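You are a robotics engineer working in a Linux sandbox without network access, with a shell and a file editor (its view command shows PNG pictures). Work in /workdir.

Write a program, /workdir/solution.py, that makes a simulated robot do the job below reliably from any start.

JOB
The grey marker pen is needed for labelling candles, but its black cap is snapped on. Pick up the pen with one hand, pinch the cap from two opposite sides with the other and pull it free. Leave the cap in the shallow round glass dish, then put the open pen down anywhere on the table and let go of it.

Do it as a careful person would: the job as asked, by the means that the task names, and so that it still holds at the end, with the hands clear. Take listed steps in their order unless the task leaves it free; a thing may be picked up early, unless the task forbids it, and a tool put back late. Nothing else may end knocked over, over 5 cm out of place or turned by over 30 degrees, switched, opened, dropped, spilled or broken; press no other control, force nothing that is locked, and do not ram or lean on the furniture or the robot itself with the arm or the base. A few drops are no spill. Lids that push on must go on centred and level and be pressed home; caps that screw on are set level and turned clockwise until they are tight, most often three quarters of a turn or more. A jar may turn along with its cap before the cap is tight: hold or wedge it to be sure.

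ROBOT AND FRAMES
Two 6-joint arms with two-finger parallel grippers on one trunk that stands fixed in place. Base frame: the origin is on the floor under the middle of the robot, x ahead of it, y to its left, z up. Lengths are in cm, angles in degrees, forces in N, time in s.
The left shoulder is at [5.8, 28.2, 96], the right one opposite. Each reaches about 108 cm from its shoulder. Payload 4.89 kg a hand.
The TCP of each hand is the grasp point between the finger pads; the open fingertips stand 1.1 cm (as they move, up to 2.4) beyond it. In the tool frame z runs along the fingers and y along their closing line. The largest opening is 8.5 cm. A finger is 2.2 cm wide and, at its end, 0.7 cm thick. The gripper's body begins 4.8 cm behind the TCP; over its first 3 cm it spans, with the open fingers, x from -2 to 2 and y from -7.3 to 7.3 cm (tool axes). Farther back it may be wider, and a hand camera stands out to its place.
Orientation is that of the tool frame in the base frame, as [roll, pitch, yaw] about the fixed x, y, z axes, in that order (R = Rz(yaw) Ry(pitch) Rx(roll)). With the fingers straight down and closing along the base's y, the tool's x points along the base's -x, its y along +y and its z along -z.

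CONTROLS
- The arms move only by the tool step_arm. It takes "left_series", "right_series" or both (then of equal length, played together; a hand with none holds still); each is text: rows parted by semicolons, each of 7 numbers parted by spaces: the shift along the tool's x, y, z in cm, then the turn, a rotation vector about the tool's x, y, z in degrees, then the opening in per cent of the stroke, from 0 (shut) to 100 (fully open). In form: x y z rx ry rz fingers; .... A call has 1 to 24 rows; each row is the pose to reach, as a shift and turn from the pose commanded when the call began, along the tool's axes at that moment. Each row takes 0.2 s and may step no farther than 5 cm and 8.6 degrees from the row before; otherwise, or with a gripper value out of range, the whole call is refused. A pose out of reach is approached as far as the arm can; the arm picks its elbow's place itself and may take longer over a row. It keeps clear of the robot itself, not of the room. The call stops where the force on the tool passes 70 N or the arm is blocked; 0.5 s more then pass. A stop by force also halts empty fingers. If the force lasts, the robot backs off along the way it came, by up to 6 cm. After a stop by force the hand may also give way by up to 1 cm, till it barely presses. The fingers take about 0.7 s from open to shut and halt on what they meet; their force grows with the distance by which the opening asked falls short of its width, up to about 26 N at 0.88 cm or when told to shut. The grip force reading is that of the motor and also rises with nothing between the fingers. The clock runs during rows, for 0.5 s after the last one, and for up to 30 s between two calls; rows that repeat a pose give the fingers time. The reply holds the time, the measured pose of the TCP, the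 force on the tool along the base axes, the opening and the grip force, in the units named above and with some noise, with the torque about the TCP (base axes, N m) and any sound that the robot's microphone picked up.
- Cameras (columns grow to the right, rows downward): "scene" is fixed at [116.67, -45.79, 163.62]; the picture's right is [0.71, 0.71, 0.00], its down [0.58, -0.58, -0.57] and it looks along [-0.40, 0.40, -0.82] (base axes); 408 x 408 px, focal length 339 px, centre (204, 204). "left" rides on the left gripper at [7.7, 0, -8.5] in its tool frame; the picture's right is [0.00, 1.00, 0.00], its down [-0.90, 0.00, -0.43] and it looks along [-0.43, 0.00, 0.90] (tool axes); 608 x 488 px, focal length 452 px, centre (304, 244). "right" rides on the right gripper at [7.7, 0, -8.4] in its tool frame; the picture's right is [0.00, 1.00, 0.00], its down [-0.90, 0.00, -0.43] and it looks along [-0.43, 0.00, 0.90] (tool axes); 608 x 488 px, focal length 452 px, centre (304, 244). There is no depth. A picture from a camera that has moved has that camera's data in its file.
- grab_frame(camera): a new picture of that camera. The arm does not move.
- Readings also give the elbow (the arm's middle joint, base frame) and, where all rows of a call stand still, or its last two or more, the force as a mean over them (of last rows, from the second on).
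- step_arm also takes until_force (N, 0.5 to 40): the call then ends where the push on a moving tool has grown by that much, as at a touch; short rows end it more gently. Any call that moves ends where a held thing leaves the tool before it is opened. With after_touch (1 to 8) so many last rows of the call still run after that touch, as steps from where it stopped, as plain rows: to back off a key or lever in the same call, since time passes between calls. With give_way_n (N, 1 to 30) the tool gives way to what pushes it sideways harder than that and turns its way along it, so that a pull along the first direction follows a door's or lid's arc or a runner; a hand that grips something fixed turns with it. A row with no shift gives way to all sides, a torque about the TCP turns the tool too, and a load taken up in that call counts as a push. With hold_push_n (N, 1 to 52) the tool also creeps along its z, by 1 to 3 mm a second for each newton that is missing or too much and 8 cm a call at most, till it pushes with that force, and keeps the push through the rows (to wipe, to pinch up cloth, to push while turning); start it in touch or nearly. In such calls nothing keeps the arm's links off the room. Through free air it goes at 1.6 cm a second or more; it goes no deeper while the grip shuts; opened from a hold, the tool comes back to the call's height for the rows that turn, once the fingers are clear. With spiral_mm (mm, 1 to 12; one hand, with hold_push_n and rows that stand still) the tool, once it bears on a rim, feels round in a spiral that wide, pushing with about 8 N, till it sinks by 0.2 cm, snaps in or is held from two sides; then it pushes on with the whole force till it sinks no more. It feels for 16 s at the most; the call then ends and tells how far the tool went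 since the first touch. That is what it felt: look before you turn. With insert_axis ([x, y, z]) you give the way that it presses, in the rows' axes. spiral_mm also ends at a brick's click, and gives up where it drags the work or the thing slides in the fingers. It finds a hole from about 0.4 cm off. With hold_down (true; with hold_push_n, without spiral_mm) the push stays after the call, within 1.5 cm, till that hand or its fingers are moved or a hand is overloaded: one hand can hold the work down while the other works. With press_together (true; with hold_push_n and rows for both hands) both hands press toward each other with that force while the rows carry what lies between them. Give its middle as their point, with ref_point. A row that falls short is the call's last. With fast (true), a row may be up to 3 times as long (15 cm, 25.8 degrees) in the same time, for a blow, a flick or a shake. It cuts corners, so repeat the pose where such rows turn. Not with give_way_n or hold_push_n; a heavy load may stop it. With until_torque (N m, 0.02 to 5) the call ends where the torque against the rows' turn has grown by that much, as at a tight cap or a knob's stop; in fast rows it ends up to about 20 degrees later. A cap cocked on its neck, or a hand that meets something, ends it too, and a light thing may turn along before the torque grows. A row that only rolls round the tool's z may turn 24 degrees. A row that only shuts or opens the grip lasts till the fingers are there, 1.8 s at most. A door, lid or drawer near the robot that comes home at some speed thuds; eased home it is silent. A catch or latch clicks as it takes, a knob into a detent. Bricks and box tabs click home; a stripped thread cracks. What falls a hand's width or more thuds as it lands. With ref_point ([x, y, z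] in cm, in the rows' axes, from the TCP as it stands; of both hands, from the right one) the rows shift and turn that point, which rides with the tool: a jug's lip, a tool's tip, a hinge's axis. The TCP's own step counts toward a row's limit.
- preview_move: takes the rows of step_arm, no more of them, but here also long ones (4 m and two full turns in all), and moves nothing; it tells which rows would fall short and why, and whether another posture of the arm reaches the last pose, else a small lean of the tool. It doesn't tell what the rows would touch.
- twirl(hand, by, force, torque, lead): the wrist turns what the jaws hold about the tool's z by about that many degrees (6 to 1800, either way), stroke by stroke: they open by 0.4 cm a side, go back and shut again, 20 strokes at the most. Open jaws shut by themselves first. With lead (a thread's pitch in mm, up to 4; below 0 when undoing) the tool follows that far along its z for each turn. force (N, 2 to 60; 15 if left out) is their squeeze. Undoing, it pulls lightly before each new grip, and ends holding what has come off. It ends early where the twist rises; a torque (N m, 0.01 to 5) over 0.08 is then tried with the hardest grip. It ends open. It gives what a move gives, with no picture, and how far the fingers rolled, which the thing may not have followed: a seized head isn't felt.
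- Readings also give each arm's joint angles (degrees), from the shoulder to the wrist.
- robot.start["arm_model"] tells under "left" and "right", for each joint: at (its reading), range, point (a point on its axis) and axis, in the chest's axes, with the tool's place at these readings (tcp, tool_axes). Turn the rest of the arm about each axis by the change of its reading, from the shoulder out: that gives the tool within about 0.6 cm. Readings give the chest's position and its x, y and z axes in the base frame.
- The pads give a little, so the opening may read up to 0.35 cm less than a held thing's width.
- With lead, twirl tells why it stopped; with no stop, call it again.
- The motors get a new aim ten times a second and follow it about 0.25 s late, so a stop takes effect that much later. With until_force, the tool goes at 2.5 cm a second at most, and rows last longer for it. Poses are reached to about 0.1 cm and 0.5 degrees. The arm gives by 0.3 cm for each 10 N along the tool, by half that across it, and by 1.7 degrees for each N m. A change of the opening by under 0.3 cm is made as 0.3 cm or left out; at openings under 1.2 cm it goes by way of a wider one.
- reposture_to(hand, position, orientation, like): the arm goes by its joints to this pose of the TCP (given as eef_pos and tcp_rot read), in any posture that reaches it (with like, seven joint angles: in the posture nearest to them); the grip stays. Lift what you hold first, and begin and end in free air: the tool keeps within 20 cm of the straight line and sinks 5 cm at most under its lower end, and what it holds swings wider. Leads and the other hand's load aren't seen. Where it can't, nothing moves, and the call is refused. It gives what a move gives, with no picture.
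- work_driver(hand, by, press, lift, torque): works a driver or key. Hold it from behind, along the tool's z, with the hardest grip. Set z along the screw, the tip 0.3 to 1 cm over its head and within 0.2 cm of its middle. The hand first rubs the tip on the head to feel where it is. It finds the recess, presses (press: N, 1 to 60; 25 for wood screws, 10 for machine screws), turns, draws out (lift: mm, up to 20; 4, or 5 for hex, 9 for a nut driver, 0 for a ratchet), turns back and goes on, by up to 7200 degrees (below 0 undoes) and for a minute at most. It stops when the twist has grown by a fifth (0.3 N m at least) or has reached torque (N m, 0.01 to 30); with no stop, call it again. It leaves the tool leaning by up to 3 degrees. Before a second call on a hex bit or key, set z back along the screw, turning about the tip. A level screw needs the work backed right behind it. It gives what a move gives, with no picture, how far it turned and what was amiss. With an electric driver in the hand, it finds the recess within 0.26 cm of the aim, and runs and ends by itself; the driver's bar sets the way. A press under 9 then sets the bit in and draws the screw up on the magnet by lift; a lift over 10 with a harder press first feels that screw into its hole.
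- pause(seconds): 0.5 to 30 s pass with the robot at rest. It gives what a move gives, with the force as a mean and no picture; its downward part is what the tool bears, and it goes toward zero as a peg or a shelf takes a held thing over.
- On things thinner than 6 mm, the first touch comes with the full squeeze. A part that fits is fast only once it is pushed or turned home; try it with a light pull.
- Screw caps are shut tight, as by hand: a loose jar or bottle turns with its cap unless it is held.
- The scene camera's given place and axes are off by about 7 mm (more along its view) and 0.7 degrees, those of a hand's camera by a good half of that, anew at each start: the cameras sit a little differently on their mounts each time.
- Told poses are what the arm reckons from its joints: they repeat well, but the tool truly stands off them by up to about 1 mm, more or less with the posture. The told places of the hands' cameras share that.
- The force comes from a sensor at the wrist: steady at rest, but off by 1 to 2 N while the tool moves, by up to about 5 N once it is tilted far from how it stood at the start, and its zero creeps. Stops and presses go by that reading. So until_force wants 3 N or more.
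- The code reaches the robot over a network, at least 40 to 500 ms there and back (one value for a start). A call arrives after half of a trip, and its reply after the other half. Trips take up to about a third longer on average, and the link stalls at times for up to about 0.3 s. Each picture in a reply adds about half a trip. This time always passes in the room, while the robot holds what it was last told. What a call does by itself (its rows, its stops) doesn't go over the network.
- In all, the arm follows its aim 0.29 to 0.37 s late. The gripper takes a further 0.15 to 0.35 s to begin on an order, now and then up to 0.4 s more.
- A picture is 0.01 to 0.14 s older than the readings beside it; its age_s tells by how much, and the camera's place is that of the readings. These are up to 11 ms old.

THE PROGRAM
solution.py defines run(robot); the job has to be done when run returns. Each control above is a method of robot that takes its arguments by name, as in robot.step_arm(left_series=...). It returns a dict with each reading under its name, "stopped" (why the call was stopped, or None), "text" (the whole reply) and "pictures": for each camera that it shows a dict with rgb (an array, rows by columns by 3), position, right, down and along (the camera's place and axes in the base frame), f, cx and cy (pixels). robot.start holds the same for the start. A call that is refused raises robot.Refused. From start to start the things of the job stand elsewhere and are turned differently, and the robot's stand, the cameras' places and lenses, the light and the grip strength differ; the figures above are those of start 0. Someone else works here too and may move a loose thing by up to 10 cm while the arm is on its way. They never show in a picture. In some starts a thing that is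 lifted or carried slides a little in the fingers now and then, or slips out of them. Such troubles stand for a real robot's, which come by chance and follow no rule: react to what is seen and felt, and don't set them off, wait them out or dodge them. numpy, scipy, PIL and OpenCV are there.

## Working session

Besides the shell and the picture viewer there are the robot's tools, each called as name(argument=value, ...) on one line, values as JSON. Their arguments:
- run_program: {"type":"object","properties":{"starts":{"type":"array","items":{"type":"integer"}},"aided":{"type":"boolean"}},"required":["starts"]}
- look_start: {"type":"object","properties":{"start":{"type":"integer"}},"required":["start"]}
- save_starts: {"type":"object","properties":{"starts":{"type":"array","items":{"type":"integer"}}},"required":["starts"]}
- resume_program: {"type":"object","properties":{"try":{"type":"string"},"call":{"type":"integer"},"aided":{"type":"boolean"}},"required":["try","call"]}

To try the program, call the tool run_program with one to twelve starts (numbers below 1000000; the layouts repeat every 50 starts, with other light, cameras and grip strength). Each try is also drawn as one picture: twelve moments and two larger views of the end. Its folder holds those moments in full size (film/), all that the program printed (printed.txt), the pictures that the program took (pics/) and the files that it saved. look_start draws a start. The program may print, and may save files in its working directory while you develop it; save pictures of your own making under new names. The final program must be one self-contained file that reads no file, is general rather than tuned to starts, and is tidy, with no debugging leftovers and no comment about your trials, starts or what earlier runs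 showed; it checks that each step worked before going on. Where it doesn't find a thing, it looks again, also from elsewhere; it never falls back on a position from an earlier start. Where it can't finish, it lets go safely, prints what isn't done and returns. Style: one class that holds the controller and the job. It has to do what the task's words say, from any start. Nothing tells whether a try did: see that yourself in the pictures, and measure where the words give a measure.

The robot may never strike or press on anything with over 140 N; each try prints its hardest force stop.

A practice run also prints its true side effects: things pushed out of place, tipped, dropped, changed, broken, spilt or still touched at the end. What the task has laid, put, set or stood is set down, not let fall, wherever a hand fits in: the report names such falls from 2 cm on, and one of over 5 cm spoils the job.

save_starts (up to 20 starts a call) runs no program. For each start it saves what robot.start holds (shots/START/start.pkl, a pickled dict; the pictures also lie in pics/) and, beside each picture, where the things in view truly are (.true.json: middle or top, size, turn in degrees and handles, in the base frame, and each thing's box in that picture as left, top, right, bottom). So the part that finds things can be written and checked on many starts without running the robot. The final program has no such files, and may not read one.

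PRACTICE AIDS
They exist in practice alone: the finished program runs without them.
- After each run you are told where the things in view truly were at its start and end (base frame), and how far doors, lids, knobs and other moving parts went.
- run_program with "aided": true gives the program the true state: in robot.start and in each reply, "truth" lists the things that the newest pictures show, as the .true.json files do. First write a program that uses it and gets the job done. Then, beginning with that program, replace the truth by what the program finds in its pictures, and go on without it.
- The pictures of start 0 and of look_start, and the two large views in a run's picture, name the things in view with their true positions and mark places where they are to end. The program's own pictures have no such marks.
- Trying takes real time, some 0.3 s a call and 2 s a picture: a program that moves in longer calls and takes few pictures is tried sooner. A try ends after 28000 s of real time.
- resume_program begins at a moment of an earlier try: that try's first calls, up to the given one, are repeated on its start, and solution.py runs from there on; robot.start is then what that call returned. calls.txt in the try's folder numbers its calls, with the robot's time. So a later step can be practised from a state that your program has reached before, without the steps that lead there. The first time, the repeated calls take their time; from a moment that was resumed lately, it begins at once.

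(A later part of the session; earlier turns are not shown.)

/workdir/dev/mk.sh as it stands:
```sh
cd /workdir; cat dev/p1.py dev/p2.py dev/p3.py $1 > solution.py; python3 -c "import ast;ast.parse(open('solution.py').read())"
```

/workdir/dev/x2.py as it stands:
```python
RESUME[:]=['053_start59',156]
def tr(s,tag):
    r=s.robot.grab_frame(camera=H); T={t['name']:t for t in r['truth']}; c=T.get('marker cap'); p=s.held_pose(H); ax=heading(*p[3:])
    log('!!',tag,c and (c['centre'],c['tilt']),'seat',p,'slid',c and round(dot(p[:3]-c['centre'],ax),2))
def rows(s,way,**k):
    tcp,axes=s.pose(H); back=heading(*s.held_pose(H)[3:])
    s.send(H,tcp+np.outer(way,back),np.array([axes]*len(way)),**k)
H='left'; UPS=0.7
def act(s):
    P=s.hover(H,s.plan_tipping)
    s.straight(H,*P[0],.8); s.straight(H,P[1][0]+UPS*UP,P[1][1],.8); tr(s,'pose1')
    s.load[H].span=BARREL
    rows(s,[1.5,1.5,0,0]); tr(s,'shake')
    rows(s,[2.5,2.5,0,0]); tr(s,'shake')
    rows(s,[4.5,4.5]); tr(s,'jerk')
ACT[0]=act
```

```bash
cd /workdir; sed -n 480,940p dev/p3.py
```

```text
    # Looking -----------------------------------------------------------------------------------

    def sweep(self, hand):
        """Pictures of the table along both arcs, from other places at each survey."""
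        views, phase = [], (0, 0.4, -0.4)[self.surveys % 3]
        self.fingers(hand, STROKE)
        for step, *postures in ARCS:
            for k in range(-5, 6):
                q = np.r_[(k + phase) * step, postures[k % 2]] * [1, 1, 1, 1, 1, self.arms[hand].side]
                if self.crowding(hand, q, STROKE, None) < 5:
                    self.swing(hand, q)
                    views.append(self.look(hand))
        self.swing(hand, REST)
        return views

    def survey(self, span=None):
        """Empty the hands and search the table for the dish and a part of the pen.

        Till something has been touched, it also calibrates the cameras and maps the table.
        """
        self.unload()
        views = [view for hand in OTHER for view in self.sweep(hand)]
        self.surveys += 1
        if self.untouched:
            self.first_views, self.mounts = views, calibrate(views)
            self.points = point_cloud(views)
            self.table = table_height(self.points)
        if not self.find_dish(views, (70, -60), (135, 50), 0.2) and not self.dish_stays(views):
            raise RuntimeError("the dish is not to be seen")
        if span:
            pen, score = find_part(views, (66, -55), (126, 50), self.table, span, self.novelty)
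            if score < SURE:
                raise RuntimeError(NAMES[span] + " is not to be seen")
            self.lying[span] = pen
        if self.untouched:
            self.table = (self.table + self.dish[2] - DISH_HEIGHTS[1]) / 2
            self.draw_map(self.lying[PEN])
        self.choose_way()

    def find_dish(self, views, low, high, doubt=0):
        """Note the dish's place if it shows clearly within this rectangle; gives whether it does."""
        z = self.table + DISH_HEIGHTS[1] if doubt else self.dish[2]
        dish, score = find_rim(views, low, high, z, doubt)
        found = score > (0.32 if len(views) > 8 else 0.42)
        if found:
            self.dish = dish
        return found

    def dish_stays(self, views):
        """Whether the dish is at its last place; a faint match is enough for that."""
        if self.dish is None:
            return False
        dish, score = climb(lambda centres: rim_scores(views, centres), self.dish, (0.4, 0.4, 0), 6, 150)
        return score > 0.19 and length(dish - self.dish) < 0.8

    def look_at(self, hand, pen, span, inward, distance):
        if not self.load[hand]:
            self.fingers(hand, OPEN)
        views = []
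        for tcp, axes in self.plan_look(hand, pen, span, inward, distance):
            self.travel(hand, tcp, axes)
            views.append(self.look(hand, self.load[hand]))
        return views

    def inspect_lying(self, hand, span, inward):
        """Measure a lying part from near by; gives whether it is there. If not, search from farther off."""
        expected = self.lying[span]
        views = self.look_at(hand, expected, span, inward, NEAR)
        pen, score = fit_pen(views, expected, span, 0.7, UP, self.table)
        surprise = departure(pen, expected, span)
        if score + self.novelty(pen[None], span)[0] > (LIKELY if surprise < 0.6 else SURE) and surprise < 3:
            self.lying[span] = toward_mouth(views, pen) if span == CAP else pen
            return True
        views += self.look_at(hand, expected, span, inward, FAR)
        middle = stretch(expected, span).mean(0)[:2]
        self.lying[span], score = find_part(views, middle - 22, middle + 22, self.table, span, self.novelty)
        if score < SURE:
            del self.lying[span]
        return False

    def inspect_held(self, giver, inward):
        """Measure how the pen sits in one hand, with the other hand's camera."""
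        load, expected, (tcp, axes) = self.load[giver], self.held_pose(giver), self.pose(giver)
        views = self.look_at(OTHER[giver], expected, load.span, inward, NEAR)
        pads = tcp + axes[:, 2] * (fingertip(2 * PEN_RADIUS) - 0.8)
        guesses = (expected, best_swing(views, expected, load.span, pads, axes[:, 1]))
        fits = [fit_pen(views, guess, load.span, 0.6, axes[:, 1]) for guess in guesses]
        pen, score = max(fits, key=lambda fit: fit[1] - 0.06 * np.tanh(departure(fit[0], expected, load.span)))
        surprise = departure(pen, expected, load.span)
        if score > 0.4:
            self.hold(giver, pen, load.span, load.grip._replace(spot=dot(pads - pen[:3], heading(*pen[3:]))))
        if score < (LIKELY if surprise < 0.6 else 0.55) or surprise > 4:
            raise RuntimeError("the pen does not sit in the %s hand as it did" % giver)
        return pen

    def inspect_dish(self, hand):
        """Measure the dish's place, following it if it has been moved; gives the last views."""
        for distance in (NEAR, FAR, NEAR):
            place, bearing = self.dish, yaw_dip(self.dish - self.arms[hand].base)[0]
            views = self.look_at(hand, np.r_[place, bearing, 0], (-4, 4), 1, distance)
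            if self.dish_stays(views):
                return views
            self.find_dish(views, place[:2] - 17, place[:2] + 17)
        self.survey()
        raise RuntimeError("the dish has been moved")

    def hover(self, hand, plan):
        """Go to the first of some poses planned for the dish, see that it is still there, and give the rest."""
        poses, _ = plan(hand, self.load[hand])
        self.travel(hand, *poses[0])
        if not self.dish_stays([self.look(hand)]):
            self.inspect_dish(hand)
            poses, _ = plan(hand, self.load[hand])
            self.travel(hand, *poses[0])
        return poses[1:]

    def sight_seat(self, hand):
        """Where the hand must go to seat its cap, as its camera shows cap and pen; it cannot tell their heights."""
        view, (tcp, axes) = self.look(hand), self.pose(hand)
        for each, load in self.load.items():
            shift = best_shift(view, self.held_pose(each), load.span, axes[:, 1], (1.5, 0.5), 0.03)
            load.at += shift @ self.pose(each)[1]
        return tcp + self.held_pose(OTHER[hand])[:3] - self.held_pose(hand)[:3]

    # Handling ----------------------------------------------------------------------------------

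    def pinch(self, hand, tcp, axes, grip):
        """Close in on a grip from the standoff, or down to the table, and shut the fingers."""
        opening, self.untouched = self.opening[hand], False
        self.straight(hand, tcp - 2.2 * axes[:, 2], axes)
        if self.straight(hand, tcp, axes, 0.3, until_force=5):
            self.shift(hand, 0.08 * UP)
        if length(self.pose(hand)[0] - tcp) < 0.85:
            self.fingers(hand, 0)
            if -0.35 < self.width(hand) - girth(grip) < 0.6:
                return
        self.fingers(hand, opening)
        self.straight(hand, tcp - STANDOFF * axes[:, 2], axes)
        raise RuntimeError("the %s hand has missed its grip" % hand)

    def pick(self, hand, span, wish):
        pen, other = self.lying[span], OTHER[hand]
        self.misses[hand, wish] += 1
        grip, tcp, axes, _ = self.plan_grip(hand, pen, wish, self.shape(other, self.load[other]), True)
        self.fingers(hand, girth(grip) + PLAY)
        self.travel(hand, tcp - STANDOFF * axes[:, 2], axes)
        if length(best_shift(self.look(hand), pen, span, heading(pen[3] + 90, 0), (3.5, 3.5), 0.08)) > 0.9:
            raise RuntimeError(NAMES[span] + " has been moved")
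        self.pinch(hand, tcp, axes, grip)
        self.hold(hand, self.lying.pop(span), span, grip)
        self.misses.clear()
        self.shift(hand, 5 * unit(UP - axes[:, 2]), 1.0)

    def choose_grip(self, span):
        """The best hand, grip and pose for a lying part; what has failed before comes last."""
        shifts = {(hand, grip): 15 for hand in OTHER for grip in (CAP_SHIFTS if span == CAP else PEN_SHIFTS)}
        least, best = np.inf, None
        for (hand, wish), drawback in (self.grips(span) | shifts).items():
            drawback += 6 * self.misses[hand, wish] + 8 * bool(self.load[hand])
            with contextlib.suppress(RuntimeError):
                if drawback < least:
                    _, tcp, axes, cost = self.plan_grip(hand, self.lying[span], wish, self.resting(OTHER[hand]), True)
                    if cost + drawback < least:
                        least, best = cost + drawback, (hand, wish, (tcp, axes))
        return best

    def fetch(self, span):
        """Pick a part up, or else find it, or else shift it to where a grip that suits the job can get it."""
        choice = span in self.lying and self.choose_grip(span)
        if choice:
            hand, wish, goal = choice
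            if self.load[hand]:
                self.lay(hand)
            self.make_way(OTHER[hand], goal)
            if self.inspect_lying(hand, span, wish.inward):
                self.pick(hand, span, wish)
                if (hand, wish) not in self.grips(span):
                    self.lay(hand)
        elif span in self.lying:
            self.misses[span] += 1
            hand = self.helper if self.load[self.bringer] else self.bringer
            if self.misses[span] > 1 or self.inspect_lying(hand, span, 1):
                del self.lying[span]
                raise RuntimeError(NAMES[span] + " is out of reach")
        else:
            self.survey(span)

    def present(self, giver, wish):
        """Hold the pen out for the other hand's grip."""
        goal = self.plan_handover(giver, wish)
        self.make_way(OTHER[giver], goal)
        self.travel(giver, *goal)

    def join(self, giver, wish):
        """Grip the pen with the other hand too."""
        taker = OTHER[giver]
        self.present(giver, wish)
        pen = self.inspect_held(giver, wish.inward)
        _, tcp, axes, _ = self.plan_grip(taker, pen, wish, self.shape(giver), False)
        self.travel(taker, tcp - STANDOFF * axes[:, 2], axes)
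        self.pinch(taker, tcp, axes, wish)
        self.hold(taker, pen, self.load[giver].span, wish)

    def pass_on(self, giver, wish):
        self.join(giver, wish)
        self.let_go(giver)
        self.swing(giver, REST)

    def set_down(self, hand, tcp, axes):
        """Lower the load from the standoff above this pose till it touches, as far as the arm has room, and let go."""
        lower = tcp - UP * np.arange(0, 2.6, 0.25)[:, None]
        costs = self.crowding(hand, inverse(self.arms[hand], lower, axes)[0], 1.0, None, landing=True)
        self.straight(hand, tcp + UP, axes, 1.5)
        if self.straight(hand, lower[np.argmax(np.r_[costs[2:], BLOCKED] >= BLOCKED)], axes, 0.25, until_force=3):
            self.shift(hand, 0.1 * UP)
        self.note_lying(hand, self.load[hand].span)
        self.let_go(hand, UP)

    def lay(self, hand):
        """Lay the load on bare table; gives the hand that did it. Held from behind, a pen would not lie flat."""
        if self.holds(hand, END_GRIP) and self.misses[END_GRIP] < 3:
            self.misses[END_GRIP] += 1
            self.pass_on(hand, MIDDLE_GRIP)
            hand = OTHER[hand]
        self.make_way(OTHER[hand])
        tcp, axes = self.plan_laying(hand)
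        self.travel(hand, tcp + STANDOFF * UP, axes)
        self.set_down(hand, tcp, axes)
        return hand

    def feel_for_neck(self, hand, axis):
        """With the cap's rim against the pen, feel round till it sinks over the neck, and note where that is."""
        (tcp, axes), holder = self.pose(hand), OTHER[hand]
        self.send(hand, np.array([tcp, tcp]), np.array([axes, axes]),
                  hold_push_n=4, spiral_mm=5, insert_axis=(axis @ axes).tolist())
        way = self.pose(hand)[0] - tcp
        if dot(way, axis) > 0.4:
            self.load[holder].at += (way - dot(way, axis) * axis) @ self.pose(holder)[1]

    def thread(self, hand, axis):
        """Try to slide the cap over the pen's neck, up to its seat; gives whether it got there.

        A dry run comes first: it must meet nothing, and push neither part back in the fingers.
        """
        self.straight(hand, self.sight_seat(hand) - 3 * axis, None, 0.8)
        seat = self.sight_seat(hand)
        self.straight(hand, seat - 2.8 * axis, None, 0.8)
        if self.straight(hand, seat - 0.15 * axis, None, 0.15, until_force=4):
            self.feel_for_neck(hand, axis)
            return False
        self.straight(hand, seat - 3 * axis, None, 0.5)
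        if length(self.sight_seat(hand) - seat) > 0.25:
            return False
        touched = self.straight(hand, seat + 0.9 * axis, None, 0.15, until_force=4)
        return touched and abs(dot(self.pose(hand)[0] - seat, axis)) < 0.5

    def line_up(self, hand):
        """Bring the cap in front of the nib, unless it is there; gives the pen's axis."""
        holder, grip = OTHER[hand], self.load[hand].grip
        pen = self.held_pose(holder)
        if departure(self.held_pose(hand), np.r_[pen[:3] - PULL * heading(*pen[3:]), pen[3:]], CAP) > 1:
            self.present(holder, grip)
            pen = self.held_pose(holder)
            _, tcp, axes, _ = self.plan_grip(hand, pen, grip, self.shape(holder), False)
            self.travel(hand, tcp - PULL * heading(*pen[3:]), axes)
        return heading(*pen[3:])

    def hang_cap(self, hand):
        """Slide the cap back over the nib and leave it there unsnapped."""
        holder, axis = OTHER[hand], self.line_up(hand)
        for _ in range(4):
            if self.thread(hand, axis):
                break
            self.shift(hand, -3 * axis, 0.5)
        else:
            self.shift(hand, -4 * axis)
            self.lay(hand)
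            raise RuntimeError("the cap does not go over the nib")
        self.shift(hand, -0.6 * axis, 0.3)
        self.shift(hand, 0.4 * axis, 0.3)
        self.load[holder].span = HUNG
        self.let_go(hand)
        if self.shows_nib(hand, holder):
            self.lose_hung_cap(holder)
        self.swing(hand, REST)

    def shows_nib(self, hand, capped):
        """Whether this hand's camera shows an open pen in the other, rather than the load of the `capped` hand."""
        view, scores = self.look(hand), []
        for holder, span in ((OTHER[hand], BARREL), (capped, self.load[capped].span)):
            pen = self.held_pose(holder)[None]
            scores.append(pen_scores([view], pen[:, :3], heading(*pen[:, 3:].T), span, 0.25)[0])
        return scores[0] > scores[1]

    def pull_cap(self):
        """With both hands on the pen, pull the cap straight off."""
        puller = self.bringer if self.near else self.helper
        self.shift(puller, -PULL * heading(*self.held_pose(puller)[3:]), 0.4)
        if self.holder(PEN) and not self.shows_nib(puller, puller):
            self.let_go(OTHER[puller])
            raise RuntimeError("the cap has not come off")
        self.note_parting()

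    def place_cap(self, hand):
        """Set the cap down in the dish; gives whether it is then seen there."""
        self.set_down(hand, *self.hover(hand, self.plan_placing)[0])
        return self.cap_arrived(hand, self.inspect_dish(hand))

    def tip_cap(self, hand):
        """Carry the cap to the dish on the nib and jog it off; gives whether it is then seen there."""
        (above, *tipped), views = self.hover(hand, self.plan_tipping), []
        self.straight(hand, *above, 0.8)
        self.load[hand].span = BARREL
        for tcp, axes in tipped:
            self.straight(hand, tcp, axes, 0.8)
            back = heading(*self.held_pose(hand)[3:])
            self.send(hand, tcp + np.outer([1.5, 1.5, 0, 0], back), np.array([axes] * 4))
        for way in (4 * back, 3 * back + 2 * UP):
            self.shift(hand, way)
            views.append(self.look(hand))
        return self.cap_arrived(hand, views)

    def in_dish(self, cap):
        return length(cap[:2] - self.dish[:2]) < DISH_RADII[1] - 0.7 and cap[2] < self.table + 3

    def shows_cap_in_dish(self, views):
        cap, score = find_part(views, self.dish[:2] - 6, self.dish[:2] + 6, self.floor(self.dish), CAP, self.novelty)
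        return score > SURE and self.in_dish(cap) and self.dish_stays(views)

    def cap_arrived(self, hand, views):
        """Whether these views, or else new ones, show the cap in the dish."""
        self.lying.pop(CAP, None)
        return self.shows_cap_in_dish(views) or self.shows_cap_in_dish(self.inspect_dish(hand))

    # The job -----------------------------------------------------------------------------------

    def choose_way(self):
        """Choose the bringer, and whether its fingers reach the dish."""
        level = np.zeros(5)
        for self.near, span, grip, plan in ((True, CAP, CAP_GRIP, self.plan_placing),
                                            (False, HUNG, END_GRIP, self.plan_tipping)):
            load = as_load(level, span, grip, *grip_pose(level, grip, 0))
            cost, self.bringer = min((self.dish_cost(plan, hand, load), hand) for hand in OTHER)
            self.helper = OTHER[self.bringer]
            if cost < EASY:
                return

    def grips(self, span):
        """The hands and grips with which the job can go on from a lying part, each with its drawback."""
        middle = MIDDLE_GRIP._replace(inward=-1)
        if span == PEN:
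            holder, puller = (self.helper, self.bringer) if self.near else (self.bringer, self.helper)
            return {(holder, REAR_GRIP): 3, (holder, middle): 9 * self.untouched, (puller, TIP_GRIP): 12}
        if span != CAP:
            return {(self.helper, MIDDLE_GRIP): 0, (self.helper, middle): 0}
        if self.near:
            return {(self.bringer, CAP_GRIP): 0, (self.bringer, CAP_GRIP._replace(spot=0.25, inward=-1)): 0}
        return {(self.helper, TIP_GRIP): 0, (self.helper, CAP_GRIP): 3}

    def uncap(self):
        """Take the next action toward pulling the cap off; gives whether it is off."""
        if self.holder(CAP, BARREL) or BARREL in self.lying:
            return True
        if not self.holder(PEN):
            self.fetch(PEN)
        elif self.load[self.bringer]:
            self.pass_on(self.bringer, REAR_GRIP if self.near else TIP_GRIP)
        else:
            self.join(self.helper, CAP_GRIP if self.near else END_GRIP)
            self.pull_cap()
        return False

    def deliver_cap(self):
        """Take the next action toward leaving the cap in the dish; gives whether it is there."""
        hung = self.holder(HUNG) or HUNG in self.lying
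        if not (hung or self.holder(CAP) or CAP in self.lying):
            self.survey(CAP)
            return self.in_dish(self.lying[CAP])
        if self.near and not hung:
            if self.holder(CAP):
                return self.place_cap(self.holder(CAP))
            self.fetch(CAP)
        elif self.holds(self.bringer, END_GRIP):
            if hung:
                return self.tip_cap(self.bringer)
            if self.holder(CAP):
                self.hang_cap(self.helper)
            else:
                self.present(self.bringer, TIP_GRIP)
                self.inspect_held(self.bringer, TIP_GRIP.inward)
                self.fetch(CAP)
        elif self.holds(self.helper, MIDDLE_GRIP) and not self.load[self.bringer]:
            self.pass_on(self.helper, END_GRIP)
        else:
            self.unload()
            self.fetch(HUNG if hung else BARREL)
        return False

    def put_pen_down(self):
        """Take the next action toward laying the open pen down; gives whether it is seen to lie on the table."""
        if not self.holder(BARREL):
            self.fetch(BARREL)
            return False
        hand = self.lay(self.holder(BARREL))
        inward = np.sign(dot(heading(*self.lying[BARREL][3:]), self.pose(hand)[1][:, 0]))
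        lies = self.inspect_lying(hand, BARREL, int(inward)) and self.lying[BARREL][2] < self.table + 1.5
        self.swing(hand, REST)
        return lies

    def regroup(self):
        """After a setback, leave the pen to one hand and get both hands into free air."""
        if all(load and load.span != CAP for load in self.load.values()):
            self.let_go(self.bringer)
        for hand, load in self.load.items():
            if self.crowding(hand, self.joints(hand), self.width(hand), load) >= BLOCKED:
                self.shift(hand, 2 * UP - 4 * self.pose(hand)[1][:, 2], 1.0)

    def unload(self):
        """Lay down what is held, the cap first, and withdraw both arms."""
        while any(self.load.values()):
            self.lay(self.holder(CAP) or self.holder(PEN, HUNG, BARREL))
        for hand in OTHER:
            self.swing(hand, REST)

    def start_afresh(self):
        self.unload()
        if self.distances is not None:
            self.choose_way()

    def attempt(self, action):
        """Run an action and give its result; a setback is noted and printed."""
        try:
            self.regroup()
            return action()
        except (RuntimeError, self.robot.Refused) as setback:
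            print("Setback: %s." % setback)
            self.setbacks.append(str(setback))
            return False

    def work(self):
        """Take the steps in turn, going on from how things are; after three like setbacks, with empty hands."""
        actions = 0
        while self.steps and actions + 8 * self.surveys < PATIENCE:
            actions += 1
            if self.attempt(self.steps[0][1]):
                self.steps.pop(0)
            elif len(self.setbacks) >= 3 and len(set(self.setbacks[-3:])) == 1:
                self.setbacks.clear()
                self.attempt(self.start_afresh)
        if self.steps:
            for _ in range(5):
                self.attempt(self.unload)
            print("Not done: " + "; ".join(lack for lack, _ in self.steps) + ".")


def run(robot):
    Uncapper(robot).work()
```

```bash
cd /workdir; cat dev/p2.py
```

```text
# ---------------------------------------------------------------------------------------------
# Pictures

def make_view(hand, picture, mount, shapes):
    """A picture with its camera's pose; its mask leaves out what the given balls hide."""
    rgb = np.asarray(picture["rgb"], np.uint8)
    axes = Rotation.from_matrix(np.column_stack([picture["right"], picture["down"], picture["along"]]))
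    view = SimpleNamespace(hand=hand, told=(np.array(picture["position"]), axes.as_matrix()), f=picture["f"],
                           centre=np.array([picture["cx"], picture["cy"]]) - 0.5,
                           grey=cv2.cvtColor(rgb, cv2.COLOR_RGB2GRAY), mask=np.ones(rgb.shape[:2], np.uint8))
    remount(view, mount)
    for centres, radii, _ in shapes:
        depths = (centres - view.at) @ view.axes[:, 2]
        for pixel, radius, depth in zip(project(view, centres), radii, depths):
            if depth > radius + 2:
                cv2.circle(view.mask, tuple(int(p) for p in pixel), int(view.f * (radius + 0.15) / depth), 0, -1)
    log = np.log(cv2.GaussianBlur(rgb.astype(np.float32), (0, 0), 0.7) + 20)
    view.light = log.mean(-1)
    view.level = np.percentile(view.light[::4, ::4], 75)
    view.tint = cv2.convertScaleAbs(2.5 * log - 2 * view.light[..., None], alpha=60)
    blue = log[..., 2] - (log[..., 0] + log[..., 1]) / 2
    view.blue = np.uint8(100 * np.clip((blue - np.median(blue[view.light >= view.level]) - 0.1) / 0.15, 0, 1))
    return view


def remount(view, mount):
    """Correct the told pose of the camera by the shift and turn of its mount."""
    at, axes = view.told
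    view.at = at + axes @ mount[:3]
    view.axes = axes @ Rotation.from_rotvec(mount[3:], degrees=True).as_matrix()


def project(view, points):
    local = (points - view.at) @ view.axes
    return local[..., :2] / np.maximum(local[..., 2:], 1e-3) * view.f + view.centre


def rays(view, pixels):
    flat = (pixels - view.centre) / view.f
    return np.concatenate([flat, np.ones_like(flat[..., :1])], -1) @ view.axes.T


def at_height(view, pixels, z):
    ray = rays(view, pixels)
    return view.at + ray * ((z - view.at[2]) / np.minimum(ray[..., 2], -1e-3))[..., None]


def plane_to_picture(view, z):
    lens = np.array([[view.f, 0, view.centre[0]], [0, view.f, view.centre[1]], [0, 0, 1]])
    return lens @ view.axes.T @ np.array([[1, 0, -view.at[0]], [0, 1, -view.at[1]], [0, 0, z - view.at[2]]])


def warp(image, homography, shape):
    return cv2.warpPerspective(image, homography, shape[::-1], flags=cv2.INTER_LINEAR | cv2.WARP_INVERSE_MAP)


def from_above(view, image, cells, z):
    """The image as it falls on a level lattice of cells at height z."""
    (x, y), step = cells[0, 0], cells[1, 0, 0] - cells[0, 0, 0]
    return warp(image, plane_to_picture(view, z) @ [[0, step, x], [step, 0, y], [0, 0, 1]], cells.shape[:2])


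def sample(image, pixels):
    """The image's values at any array of pixel places; zero outside it."""
    flat = pixels.reshape(-1, 2).astype(np.float32)
    table = np.pad(flat, ((0, -len(flat) % 1024), (0, 0))).reshape(-1, 1024, 2)
    values = cv2.remap(image, table, None, cv2.INTER_LINEAR).reshape((-1,) + image.shape[2:])
    return values[:len(flat)].reshape(pixels.shape[:-1] + image.shape[2:])


def gradient(image):
    return np.stack([cv2.Sobel(image, cv2.CV_32F, 1, 0), cv2.Sobel(image, cv2.CV_32F, 0, 1)], -1) / 8


def showing(views, point, count):
    """Some of the views that show the point: near ones, from directions as different as may be."""
    def worth(view):
        sight = unit(point - view.at)
        return min((length(sight - unit(point - other.at)) for other in chosen), default=1) / length(point - view.at)

    views, chosen = [view for view in views if sample(view.mask, project(view, point))], []
    for _ in range(min(count, len(views))):
        chosen.append(max(views, key=worth))
    return chosen


def mount_shift(views, turn):
    """The camera's shift on its mount, from where the edges of the open fingers show."""
    edges = np.median([gradient(np.log(view.grey + np.float32(12))) for view in views], 0).astype(np.float32)
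    camera = SimpleNamespace(told=(CAMERA_AT, CAMERA_AXES), f=views[0].f, centre=views[0].centre)
    remount(camera, np.r_[0, 0, 0, turn])
    outline = np.array([[(-1.1, 4.26, 0.4), (-1.1, 4.26, -1.6), (0, -1, 0)],
                        [(0.5, 4.26, 1.1), (-0.5, 4.26, 1.1), (0, -1, 0)],
                        [(0.93, 4.35, 0.93), (0.93, 4.9, 0.93), (1, 0, 1)]])
    first, last, outward = np.concatenate([outline, outline * [1, -1, 1]]).transpose(1, 0, 2)
    points = np.linspace(first, last, 12, axis=1)
    normal = unit(project(camera, last) - project(camera, first))[:, ::-1] * [1, -1]
    normal *= np.sign(dot(normal, project(camera, first + 0.1 * outward) - project(camera, first)))[:, None]
    shift = np.zeros(3)
    for reach, step, blur in ((1.2, 0.08, 2.5), (0.12, 0.015, 1.0)):
        trials = shift + lattice([-reach] * 3, [reach + step / 2] * 3, step).reshape(-1, 3)
        pixels = project(camera, points - (trials @ CAMERA_AXES.T)[:, None, None])
        rise = dot(sample(cv2.GaussianBlur(edges, (0, 0), blur), pixels), normal[:, None])
        shift = trials[np.sqrt(np.maximum(rise, 0)).mean((1, 2)).argmax()]
    return shift


def calibrate(views):
    """How both cameras sit on their mounts: turns from matched features, shifts from the fingers."""
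    def miss(one, two, first, second):
        baseline, ray = two.at - one.at, rays(two, second)
        plane, other_plane = np.cross(baseline, rays(one, first)), np.cross(baseline, ray)
        scale = np.hypot(length(plane @ two.axes[:, :2]), length(other_plane @ one.axes[:, :2]))
        return dot(plane, ray) * one.f / scale

    def misses(turns):
        mounts["left"][3:], mounts["right"][3:] = turns[:3], turns[3:]
        for view in views:
            remount(view, mounts[view.hand])
        return np.concatenate([miss(*pair) for pair in pairs] + [turns])

    sift, features, pairs = cv2.SIFT_create(900, contrastThreshold=0.02), [], []
    for view in views:
        spots, looks = sift.detectAndCompute(view.grey, view.mask)
        if len(spots) >= 8:
            features.append((view, np.array([spot.pt for spot in spots]) - 0.25, looks))
    for (one, spots, looks), (two, other_spots, other_looks) in itertools.combinations(features, 2):
        if 4 < length(one.at - two.at) < 40:
            nearest = cv2.BFMatcher().knnMatch(looks, other_looks, 2)
            matches = [a for a, b in nearest if a.distance < 0.7 * b.distance]
            first, second = spots[[m.queryIdx for m in matches]], other_spots[[m.trainIdx for m in matches]]
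            near = np.abs(miss(one, two, first, second)) < 15
            if near.sum() >= 8:
                pairs.append((one, two, first[near], second[near]))
    mounts, turns = {hand: np.zeros(6) for hand in OTHER}, np.zeros(6)
    for scale in (1.5, 0.5, 0.4):
        for hand, mount in mounts.items():
            mount[:3] = mount_shift([view for view in views if view.hand == hand], mount[3:])
        turns = least_squares(misses, turns, loss="cauchy", f_scale=scale, max_nfev=12).x
        misses(turns)
    return mounts


def edge_points(view, views, scale=0.67, window=(7, 7)):
    """Where the view's edges lie in the room, by sweeping a level plane through its neighbours."""
    def texture(of):
        grey = cv2.GaussianBlur(of.grey.astype(np.float32), (0, 0), 0.6)
        grey = np.log(cv2.resize(grey, None, fx=scale, fy=scale, interpolation=cv2.INTER_AREA) + 25)
        mask = cv2.resize(of.mask, grey.shape[::-1], interpolation=cv2.INTER_NEAREST)
        detail = grey - cv2.GaussianBlur(grey, (0, 0), 2.5)
        return grey, mask, mask * detail / np.sqrt(cv2.blur(detail ** 2, window) + 0.008 ** 2)

    grey, mask, own = texture(view)
    strength = length(gradient(grey))
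    edge = (strength > np.maximum(0.016, 0.7 * cv2.dilate(strength, None))) & (cv2.erode(mask, np.ones((9, 9))) > 0)
    index = np.flatnonzero(edge)
    pixels = (np.argwhere(edge)[:, ::-1] + 0.5) / scale - 0.5
    neighbours = sorted(views, key=lambda other: length(other.at - view.at))[1:5]
    shrink = np.array([[scale, 0, scale / 2 - 0.5], [0, scale, scale / 2 - 0.5], [0, 0, 1]])
    heights = view.at[2] - 1 / np.linspace(1 / (view.at[2] - 40), 1 / max(view.at[2] - 106, 16), 90)
    match = np.empty((len(heights), len(neighbours), len(index)), np.float32)
    for n, other in enumerate(neighbours):
        pattern = texture(other)[2]
        for k, z in enumerate(heights):
            link = shrink @ plane_to_picture(other, z) @ np.linalg.inv(shrink @ plane_to_picture(view, z))
            seen = warp(pattern, link, own.shape)
            power = cv2.blur(seen * seen, window).ravel()[index] + 0.1
            match[k, n] = cv2.blur(seen * own, window).ravel()[index] / np.sqrt(power)
    match = np.sort(match, 1)[:, -2:].mean(1) / np.sqrt(cv2.blur(own * own, window).ravel()[index] + 0.1)
    levels, level = np.arange(len(heights)), match[1:-1].argmax(0) + 1
    below, best, above = (match[level + k, np.arange(len(index))] for k in (-1, 0, 1))
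    rival = np.where(np.abs(levels[:, None] - level) > 4, match, 0).max(0)
    sure = (best > 0.65) & (best > rival + 0.08) & (best > np.maximum(below, above))
    level = level + 0.5 * (below - above) / np.minimum(below - 2 * best + above, -1e-6)
    return at_height(view, pixels[sure], np.interp(level[sure], levels, heights))


def point_cloud(views):
    """The edge points on which at least three views agree."""
    clouds = [edge_points(view, views) for view in views]
    points = np.concatenate(clouds)
    votes = sum(cKDTree(cloud).query(points, distance_upper_bound=0.45)[0] < 1 for cloud in clouds)
    return points[(votes >= 3) & (points > MAP_LOW).all(1) & (points < MAP_HIGH).all(1)]


def peaks(scores, apart, count):
    """The indices of the highest scores that lie some cells apart."""
    tops = np.argwhere((scores == ndimage.maximum_filter(scores, 2 * apart + 1)) & (scores > 0))
    return sorted(map(tuple, tops), key=lambda index: -scores[index])[:count]


def table_height(points):
    """The lowest height at which many of the points lie; the feet of things show a little above it."""
    counts, heights = np.histogram(points[:, 2], np.arange(MAP_LOW[2], MAP_HIGH[2], 0.2))
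    counts = ndimage.gaussian_filter1d(counts, 1.5)
    return heights[min(index for index, in peaks(counts - counts.max() / 2, 2, 9))] - 0.25


def rim_scores(views, centres):
    """How clearly the views show the dish's rim, a thin dark ring, around each of these centres."""
    spokes, found, seen = heading(np.arange(0, 360, 6), 0), 0, 25
    for view in views:
        rings = [project(view, centres[:, None] + spokes * (DISH_RADII[1] + d)) for d in (-0.3, 0, 0.3)]
        inner, middle, outer = (sample(view.light, ring) for ring in rings)
        clear = sample(view.mask, rings[0]) * sample(view.mask, rings[2])
        found += (np.tanh(np.maximum(np.minimum(inner, outer) - middle, 0) / 0.07) * clear).sum(1)
        seen += clear.sum(1)
    return found / seen


def find_rim(views, low, high, z, doubt):
    """The centre of the dish's rim, within a rectangle and at height z give or take `doubt`, and its score."""
    step = 0.15
    cells = lattice(low, high, step)

    def moved(image, offset):
        return cv2.warpAffine(image, np.c_[np.eye(2), offset[1::-1] / step], image.shape[::-1])

    maps = [(from_above(view, view.light, cells, z),
             from_above(view, cv2.erode(view.mask, np.ones((9, 9)), borderValue=0), cells, z)) for view in views]
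    maps = [(light, mask) for light, mask in maps if mask.any()]
    votes = np.zeros(cells.shape[:2], np.float32)
    for spoke in heading(np.arange(0, 180, 9), 0):
        line, seen = np.zeros_like(votes), 0.5
        for light, mask in maps:
            dip = np.minimum(moved(light, 0.3 * spoke), moved(light, -0.3 * spoke)) - light
            line += np.tanh(np.maximum(dip, 0) / 0.07) * mask
            seen += mask
        line = np.minimum(cv2.dilate(line / seen, np.ones((2, 2))), 0.55)
        votes += moved(line, DISH_RADII[1] * spoke) + moved(line, -DISH_RADII[1] * spoke)
    fits = [(None, 0.0)]
    for index in peaks(votes, 12, 4):
        near = showing(views, np.r_[cells[index], z], 8) or views[:8]
        fits.append(climb(lambda c: rim_scores(near, c), np.r_[cells[index], z], (0.15, 0.15, doubt), 6, 150))
    return max(fits, key=lambda fit: fit[1])


def pen_scores(views, middles, axes, span, blur, sharp=False):
    """How well the views show this part of the pen at each place of the cap's middle and each axis.

    The cap and the nib are dark; the barrel is light, has an outline and bears blue letters.
    With `sharp`, the soft border of a shadow does not count as an outline.
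    """
    middles, axes = middles[:, None], axes[:, None]

    def along(first, last, count):
        return middles + axes * np.linspace(first, last, count)[:, None]

    found, seen = 0, 1.0
    for view in views:
        def read(image, points):
            pixels = project(view, points)
            return np.float32(sample(image, pixels)), sample(view.mask, pixels)

        def rise(image, points, offset):
            (outer, outer_clear), (inner, inner_clear) = read(image, points + offset), read(image, points - offset)
            return outer - inner, outer_clear * inner_clear

        def dark_border(points, offset):
            step, clear = rise(view.light, points, offset)
            return np.tanh(step / 0.6), clear

        def outline(points, offset):
            step, clear = rise(view.tint, points, offset)
            if sharp:
                step = 1.5 * step - 0.5 * rise(view.tint, points, 3 * offset)[0]
            runs = step.reshape(len(step), -1, 3, 3).mean(2)
            return np.repeat(np.tanh(length(runs) / 9), 3, 1), clear

        def end(t, outward, radius, bend):
            """Three points on the curved line where a part ends."""
            bulge = bend * radius * np.abs(slant) * lengthen * np.array([[0.87], [1], [0.87]])
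            return along(t, t, 1) + side * radius * np.array([[-0.5], [0], [0.5]]) + axes * bulge, \
                outward * axes * gap * lengthen

        sight = unit(along(np.mean(span), 0, 1) - view.at)
        side, slant = unit(np.cross(axes, sight)), dot(axes, sight)[..., None]
        gap = np.maximum(blur, 1.3 * length(along(np.mean(span), 0, 1) - view.at)[..., None] / view.f)
        lengthen = 1 / np.sqrt(1.01 - slant ** 2)
        cues = []
        if span == BARREL:
            cues += [dark_border(along(-0.1, 0.7, 3) + s * side * 0.15, s * side * (gap + 0.1)) for s in (1, -1)]
            neck = along(NECK, NECK, 1) + axes * slant * lengthen * np.where(slant > 0, 0.17, 0.42)
            cues.append(dark_border(neck, axes * gap * lengthen))
        else:
            tip, mouth = span[0], span[0] + CAP[1] - CAP[0]
            cues += [dark_border(along(tip + 0.65, mouth - 0.15, 6) + s * side * PEN_RADIUS, s * side * gap)
                     for s in (1, -1)]
            cues.append(dark_border(*end(tip, -1, 0.42, -1)))
            cues.append(dark_border(*end(mouth, 1, PEN_RADIUS, 1 if span == CAP else np.sign(slant))))
            tone, clear = read(view.light, along(tip + 0.65, mouth - 0.35, 6))
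            cues.append((np.clip((view.level - 0.6 - tone) / 0.4, -1, 1), clear))
        if span != CAP:
            for first, last in ((2.2, 6.6), (7.0, 11.2)):
                cues += [outline(along(first, last, 9) + s * side * 0.52, s * side * gap * 0.8) for s in (1, -1)]
            cues.append(outline(*end(BARREL[1], 1, 0.38, 1)))
            tone, clear = read(view.light, along(2.2, 11.2, 12))
            cues.append((np.clip((tone - view.level + 0.9) / 0.4, -1, 1), clear))
            letters = along(3.1, 6.1, 8)
            blue = np.array([read(view.blue, letters + side * d)[0] for d in (-0.35, 0, 0.35, -0.65 - gap, 0.65 + gap)])
            cues.append((0.015 * (blue[:3].max(0) - blue[3:].max(0)), read(view.light, letters)[1]))
        found += sum((value * clear).mean(1) for value, clear in cues)
        seen += sum(0.7 * clear.mean(1) + 0.3 for _, clear in cues)
    return found / seen


def fit_pen(views, pen, span, spread, normal=UP, table=0.0):
    """The pose near this one that fits the views best, and its score.

    It leans to an axis that is square to `normal`, and to lying on the table if it is near that.
    """
    def score(ends):
        middles, axes = ends[:, :3], unit(ends[:, 3:] - ends[:, :3])
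        height = (middles + np.mean(span) * axes)[:, 2] - table - PEN_RADIUS
        aloft = np.abs(height) + np.ptp(span) * np.abs(axes[:, 2])
        doubt = 0.08 * np.tanh(np.abs(axes @ normal) / 0.15) + 0.25 * np.tanh(aloft / 0.5)
        return pen_scores(views, middles, axes, span, blur, sharp=blur < 0.2) - doubt

    ends = np.r_[pen[:3], pen[:3] + span[1] * heading(*pen[3:])]
    for blur, share in ((0.35, 1.0), (0.17, 0.45), (0.09, 0.2)):
        ends, _ = climb(score, ends, np.full(6, share * spread), 8)
    axis = unit(ends[3:] - ends[:3])
    return np.r_[ends[:3], yaw_dip(axis)], pen_scores(views, ends[None, :3], axis[None], span, 0.17)[0]


def best_shift(view, pen, span, across, reach, step):
    """The shift of a part, within reach along its axis and across it, that one view shows best."""
    axis = heading(*pen[3:])
    shifts = lattice(np.negative(reach), reach, step).reshape(-1, 2) @ [axis, across]
    scores = sum(pen_scores([view], pen[:3] + shifts, axis + 0 * shifts, span, blur * step) for blur in (2, 5))
    return shifts[scores.argmax()]


def best_swing(views, pen, span, pivot, normal):
    """The pose that the views show best of a part that may have slid, and swung about a pivot."""
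    turn, along, across = (lattice((-25, -8, -2), (26, 9, 3), 1).reshape(-1, 3) * (4, 0.35, 0.3)).T[..., None]
    axis = heading(*pen[3:])
    axes = Rotation.from_rotvec(turn * normal, degrees=True).apply(axis)
    middles = pivot + axes * (along + dot(pen[:3] - pivot, axis)) + across * np.cross(normal, axes)
    best = pen_scores(views, middles, axes, span, 0.35).argmax()
    return np.r_[middles[best], yaw_dip(axes[best])]


def toward_mouth(views, cap):
    """The same pose of the cap with its axis toward the mouth; the closed end is a little narrower."""
    axis, radii, widening = heading(*cap[3:]), np.arange(0.2, 0.8, 0.04), 0
    for view, end, flank in itertools.product(views, (1, -1), (1, -1)):
        side = flank * unit(np.cross(axis, cap[:3] - view.at))
        points = cap[:3] + end * np.linspace(1.6, 1.8, 5)[:, None, None] * axis + radii[:, None] * side
        rises = np.diff(sample(view.light, project(view, points)).mean(0))
        widening += end * np.average(radii[1:], weights=np.maximum(rises, 1e-4) ** 2)
    return cap if widening > 0 else np.r_[cap[:3], yaw_dip(-axis)]


def dark_bars(views, cells, heights, size):
    """For each height and each cell, how much a dark bar of this size stands out there at its best yaw."""
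    patch, kernels = lattice((-3, -3), (3.1, 3.1), 0.25), []
    for yaw in range(0, 180, 15):
        beyond = np.abs(patch @ heading([yaw, yaw + 90], 0)[:, :2].T) - np.divide(size, 2)
        inside, around = (beyond < 0).all(-1), (beyond < (1.3, 1)).all(-1) & (beyond > (0.6, 0.45)).any(-1)
        kernels.append(inside / inside.sum() - around / around.sum())
    darks = [np.clip((view.level - 0.45 - view.light) / 0.5, 0, 1).astype(np.float32) * view.mask for view in views]
    scores = []
    for z in heights:
        count = np.sum([from_above(view, view.mask, cells, z) for view in views], 0)
        dark = sum(from_above(view, dark, cells, z) for view, dark in zip(views, darks)) / np.maximum(count, 2)
        scores.append(np.max([cv2.filter2D(dark.astype(np.float32), -1, kernel) for kernel in kernels], 0))
    return np.array(scores)


def find_part(views, low, high, table, span, bonus):
    """The pose and score of a part of the pen that lies within a rectangle, on the table or on a thing.

    Dark bars the size of the cap, or of the nib, tell where to try; `bonus` favours likely places.
    """
    size, middle, least = ((1.1, 0.3), 0.35, 0.08) if span == BARREL else ((3.2, 0.8), 0, 0.3)
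    cells, heights, yaws, guesses = lattice(low, high, 0.25), table + HEIGHTS, np.arange(0, 360, 3), []
    bars = dark_bars(views, cells, heights, size)
    for index in peaks(bars.max(0) - least, 4, 100):
        spot = np.r_[cells[index], heights[bars[(..., *index)].argmax()]]
        near, pens = showing(views, spot, 8), np.c_[spot - middle * heading(yaws, 0), yaws, 0 * yaws]
        if len(near) >= 2:
            scores = pen_scores(near, pens[:, :3], heading(yaws, 0), span, 0.3) + bonus(pens, span)
            guesses.append((scores.max(), near, pens[scores.argmax()]))
    guesses.sort(key=lambda guess: -guess[0])
    fits = [fit_pen(near, pen, span, 0.4, UP, table) for _, near, pen in guesses[:5]]
    fits = [(pen, score + bonus(pen[None], span)[0]) for pen, score in fits]
    return max(fits, key=lambda fit: fit[1], default=(None, 0.0))
```

```bash
cd /workdir; cat dev/dbg.py; cat dev/sum.sh dev/tl.sh; sed -i "s/'053_start59',154/'053_start59',156/" dev/x2.py; sh dev/mk.sh "dev/dbg.py dev/x2.py"; sh dev/tl.sh 053_start59 150 16
```

```text
import pickle, time, traceback, json, glob
np.set_printoptions(precision=2, suppress=True, linewidth=170)
LOG = open('log.txt', 'w', buffering=1); FITS = []; _print = print
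def log(*a): _print(*a, file=LOG)
def print(*a): _print(*a); log('!!', *a)
class Spy:
    def __init__(s, robot): s.r = robot; s.start = robot.start; s.Refused = robot.Refused; s.T = {}; s.n = 0; s.t = 0; s.seen = {}
    def grab_frame(s, **k):
        r = s.r.grab_frame(**k); s.n += 1
        for t in r.get('truth', []):
            if t['name'] not in ('marker pen', 'marker cap', 'glass dish'): continue
            c = np.array(t['centre']); old = s.T.get(t['name'])
            if old is None or length(old - c) > .25:
                log('      truth', s.n, t['name'], c, t.get('yaw'), t.get('tilt')); s.T[t['name']] = c
            s.seen[t['name']] = (s.n, c, t.get('yaw'), t.get('tilt'))
        return r
    def __getattr__(s, name):
        def call(**k):
            r = getattr(s.r, name)(**k); s.n += 1; s.t = r['time_s']; h = 'left' if 'left_series' in k else 'right'
            extra = [l[:110] for l in r['text'].split('\n') if not l.startswith(('left_', 'right_', 'chest', 'time_s', 'stopped')) and 'joints allow' not in l]
            if r['stopped'] or extra: log('    >>', s.n, h, str(r['stopped'])[:70], extra, r[h + '_eef_pos'], 'F', r[h + '_contact_force'], 'w', r['left_gripper_width'], r['right_gripper_width'])
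            return r
        return call
STOP = [None]; RESUME = []; STATES = {}; ACT = [None]
def save(s):
    d = {k: v for k, v in s.__dict__.items() if k not in ('robot', 'reading', 'steps', 'points', 'distances', 'bare', 'inland', 'load', 'misses', 'first_views')}
    d['load'] = {h: l and dict(l.__dict__, grip=tuple(l.grip)) for h, l in s.load.items()}; d['left_steps'] = len(s.steps)
    STATES[s.robot.n] = pickle.dumps(d); pickle.dump(STATES, open('states.pkl', 'wb'))
def restore(u, run, n, maprun=None):
    d = pickle.loads(pickle.load(open('/workdir/runs/%s/states.pkl' % run, 'rb'))[n]); u.steps = u.steps[-d.pop('left_steps'):]
    d['load'] = {h: l and SimpleNamespace(**dict(l, grip=Grip(*l['grip']))) for h, l in d['load'].items()}; u.__dict__.update(d)
    m = pickle.load(open('/workdir/runs/%s/map1.pkl' % (maprun or run), 'rb')); u.points = m[0].astype(float); u.draw_map(m[1] if len(m) > 1 else np.zeros(5)); u.robot.n = n; u.untouched = False
    if len(m) > 2:
        for num, hand, mount, q in m[2]:
            f = [p for p in sorted(glob.glob('/workdir/runs/%s/pics/*.png' % (maprun or run)), key=lambda p: int(p.split('/')[-1].split('_')[0])) if '/000_' not in p][num - 1][:-4]; j = json.load(open(f + '.json')); j['rgb'] = cv2.imread(f + '.png')[..., ::-1].copy()
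            v = make_view(hand, j, u.mounts[hand], [robot_shape(u.arms[h], *q[h], None) for h in OTHER]); v.n = num; v.q = q; v.mount = mount; u.first_views.append(v)
def trace(name):
    f = getattr(Uncapper, name)
    def g(s, *a, **k):
        log('[%d t=%.0f] %s' % (s.robot.n, s.robot.t, name), *[NAMES.get(x, x) if not isinstance(x, Grip) else x.spot for x in a if isinstance(x, (str, int, tuple))]); save(s)
        if name == STOP[0]: raise SystemExit
        r = f(s, *a, **k); save(s)
        if name == 'survey':
            log('  table %.2f' % s.table, 'dish', s.dish); s.untouched and pickle.dump((s.points.astype(np.float32), s.lying[PEN], [(v.pic, v.hand, v.mount, v.q) for v in s.first_views]), open('map1.pkl', 'wb'))
        if name in ('pinch',): log('  w', s.width('left'), s.width('right'), 'F', s.reading['left_contact_force'], s.reading['right_contact_force'])
        return r
    setattr(Uncapper, name, g)
for n in 'survey pick join pinch set_down place_cap hang_cap thread tip_cap lay unload inspect_dish inspect_lying'.split():
    if hasattr(Uncapper, n): trace(n)
_ch = Uncapper.cheapest
def cheapest(cost, starts, spread, what, rounds=22, count=240):
    c = max([climb(lambda t: -cost(*t.T), s, spread, rounds, count) for s in starts], key=lambda p: p[1])[0][:, None]; v = cost(*c)[0]; most = BLOCKED
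    if len(c) < 12 and not what.startswith('look') or v > 12: log('  plan', what, c[:, 0] if len(c) < 12 else '', 'cost %.1f' % v)
    if v >= most: raise RuntimeError("there is no room or reach to " + what)
    return c
Uncapper.cheapest = staticmethod(cheapest)
_look = Uncapper.look
def look(s, hand, load=None):
    v = _look(s, hand, load); PICS[0] += 1; v.pic = PICS[0]; v.n = s.robot.n; v.mount = s.mounts[hand].copy(); v.q = {h: (s.joints(h), s.width(h)) for h in OTHER}; return v
Uncapper.look = look
DEPTH = [0]; PICS = [0]
def errors(pen, span):
    T = SPY[0].seen; out = ''
    if pen is None: return out
    ax = heading(*pen[3:])
    for name, at in (('marker pen', 5.8), ('marker cap', span[0] - CAP[0])):
        if name in T and T[name][0] > SPY[0].n - 4 and span != (CAP if name == 'marker pen' else BARREL):
            e = pen[:3] + at * ax - T[name][1]
            out += ' | %s al %.2f ac %.2f' % (name[7:], e @ ax, length(e - ax * (e @ ax)))
            if name == 'marker pen' or span == CAP: out += ' yaw %.0f dip %.0f' % ((pen[3] - T[name][2] + 90 + 180) % 360 - 180, pen[4] - 90 + T[name][3])
    return out
def shown(f):
    def g(*a, **k):
        DEPTH[0] += 1
        try: r = f(*a, **k)
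        finally: DEPTH[0] -= 1
        if not DEPTH[0]:
            span = a[2] if f.__name__ == "fit_pen" else a[4]
            log('  ', f.__name__, r[0], '%.2f' % r[1], errors(r[0], span) if f.__name__ != 'find_rim' else '')
            FITS.append((f.__name__, [(v.n, v.hand, v.mount if hasattr(v, 'mount') else None, v.q) for v in a[0]], a[1:5], r, dict(SPY[0].seen)))
            pickle.dump(FITS, open('fits.pkl', 'wb'))
        return r
    return g
find_rim, find_part, fit_pen = shown(find_rim), shown(find_part), shown(fit_pen)
SPY = []
_run = run
def run(robot):
    spy = Spy(robot); SPY.append(spy); t0 = time.process_time()
    try:
        if RESUME:
            spy.start = dict(pickle.load(open('/workdir/shots/%d/start.pkl' % (int(RESUME[0].split('start')[1]) % 50), 'rb')), **robot.start)
            u = Uncapper(spy); restore(u, *RESUME); (ACT[0] or Uncapper.work)(u)
        else: _run(spy)
    except SystemExit: pass
    except Exception: (log(traceback.format_exc()), _print('CRASH'))
    spy.grab_frame(camera='scene'); print('end calls %d t %.0f cpu %.0f' % (spy.n, spy.t, time.process_time() - t0))
_sight = Uncapper.sight_seat
def sight_seat(s, hand):
    old = s.pose(hand)[0] + s.held_pose(OTHER[hand])[:3] - s.held_pose(hand)[:3]; r = _sight(s, hand); log('   sight', r, 'moved', (r - old) @ turned('ZY', *s.held_pose(hand)[3:])); return r
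Uncapper.sight_seat = sight_seat
_bs = best_shift
def best_shift(view, pen, span, across, reach, step):
    r = _bs(view, pen, span, across, reach, step)
    if step > .05: log('   glance', r)
    return r
_ds = Uncapper.dish_stays
def dish_stays(s, views):
    r = _ds(s, views); log('   stays', len(views), r, s.dish is not None and '%.2f' % climb(lambda c: rim_scores(views, c), s.dish, (0.4, 0.4, 0), 6, 150)[1]); return r
Uncapper.dish_stays = dish_stays
_ih = Uncapper.inspect_held
def inspect_held(s, giver, inward):
    old = s.held_pose(giver)
    try: return _ih(s, giver, inward)
    finally:
        d = departure(old, s.held_pose(giver), s.load[giver].span) if s.load[giver] else 0
        if d > .7: log('!! slid %.1f' % d, (s.held_pose(giver) - old))
Uncapper.inspect_held = inspect_held
_sn = Uncapper.shows_nib
def shows_nib(s, hand, capped):
    global pen_scores
    f = pen_scores; got = []
    pen_scores = lambda *a, **k: (got.append(f(*a, **k)), got[-1])[1]
    try: r = _sn(s, hand, capped)
    finally: pen_scores = f
    log('   shows_nib', r, np.ravel(got)); return r
Uncapper.shows_nib = shows_nib
_fn = Uncapper.feel_for_neck
def feel_for_neck(s, hand, axis):
    p, a = s.pose(hand); _fn(s, hand, axis); log('   felt', (s.pose(hand)[0] - p) @ np.c_[axis, a[:, 1], np.cross(axis, a[:, 1])])
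Uncapper.feel_for_neck = feel_for_neck
# one-screen summary of runs
for r in "$@"; do d=/workdir/runs/$r; echo "== $r"; grep -h "^!!\|left the tool\|leant\|Traceback\|Error\|heard: [a-z, ]*\(thud\|snap\)" $d/log.txt | sed 's/stopped in row \([0-9]*\) ([a-z ]*): /r\1 /; s/  */ /g' | cut -c1-150 | head -${N:-14}; grep -h "truth.*marker cap" $d/log.txt | tail -1 | sed 's/  */ /g'; done
# timeline: sh dev/tl.sh RUN FROM N
grep -E "^\[|^!!|felt|shows_nib|truth.*cap|>>.*(left the tool|leant)" runs/$1/log.txt | grep -vE "pinch|unload|set_down" | sed 's/  */ /g; s/ t=[0-9]*//; s/truth [0-9]* marker //; s/the //g' | awk -v n=$2 '/^\[/{split(substr($1,2),a,"]"); if (a[1]+0>=n) on=1; th=($2=="thread")} on && !(th && $1=="cap")' | cut -c1-${W:-70} | head -$3 | tr '\n' ';'; echo
[156] tip_cap left; cap [117.1 1.4 85. ] 80.0 120; cap [117. 1.3 77.4] 66.0 107;[169] lay left;[169] join left 6.6;[191] inspect_lying right open pen 1;!! end calls 198 t 406 cpu 101;
```

resume_program(try="053_start59", call=156, aided=true)

```text
start 59: the program ran to its end; ended at 326 s after 12 calls; force stops 0; side effects: marker is still touched; picture: runs/054_start59/film.png
truly, at the start (base frame, cm): marker pen middle [102.0, 2.2, 85.0], turned 0.0 degrees; glass dish middle [119.0, -0.2, 76.7], turned -135.0 degrees
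truly, at the end (base frame, cm): marker pen middle [109.7, 6.3, 84.8], turned 67.0 degrees; glass dish middle [119.0, -0.2, 76.7], turned -135.0 degrees; candle middle [102.0, 3.0, 80.3], turned -90.0 degrees; small clear jar middle [113.2, 16.2, 80.3], turned -90.0 degrees; marker cap middle [116.6, 0.9, 77.4], turned 55.0 degrees; white candle jar middle [121.4, 13.5, 81.1], turned -90.0 degrees; wooden pot middle [111.1, 28.4, 79.0], turned -90.0 degrees; wick holder middle [110.6, -14.7, 86.5], turned -78.0 degrees; wick middle [110.5, -14.5, 84.5], turned -90.0 degrees; tall steel jug middle [95.7, -13.6, 82.1], turned -29.0 degrees; grey candle jar middle [110.5, -14.5, 81.1], turned -90.0 degrees; laminated recipe card middle [128.6, -11.5, 83.8], turned -90.0 degrees; black box lid middle [135.6, 17.6, 79.6], turned -88.0 degrees; card stand middle [128.5, -11.7, 77.7], turned -90.0 degrees; bar spoon middle [97.1, -48.9, 88.8], turned -116.0 degrees; card stand middle [107.0, -29.8, 77.7], turned -34.0 degrees
truly, parts that move: round scale power key slides from 0 (shut) to 1 (open) mm: -0 at the start, -0 to -0 on the way, -0 at the end; round scale tare key slides from 0 (shut) to 1 (open) mm: -0 at the start, -0 to -0 on the way, -0 at the end
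end calls 168 t 325 cpu 4
```

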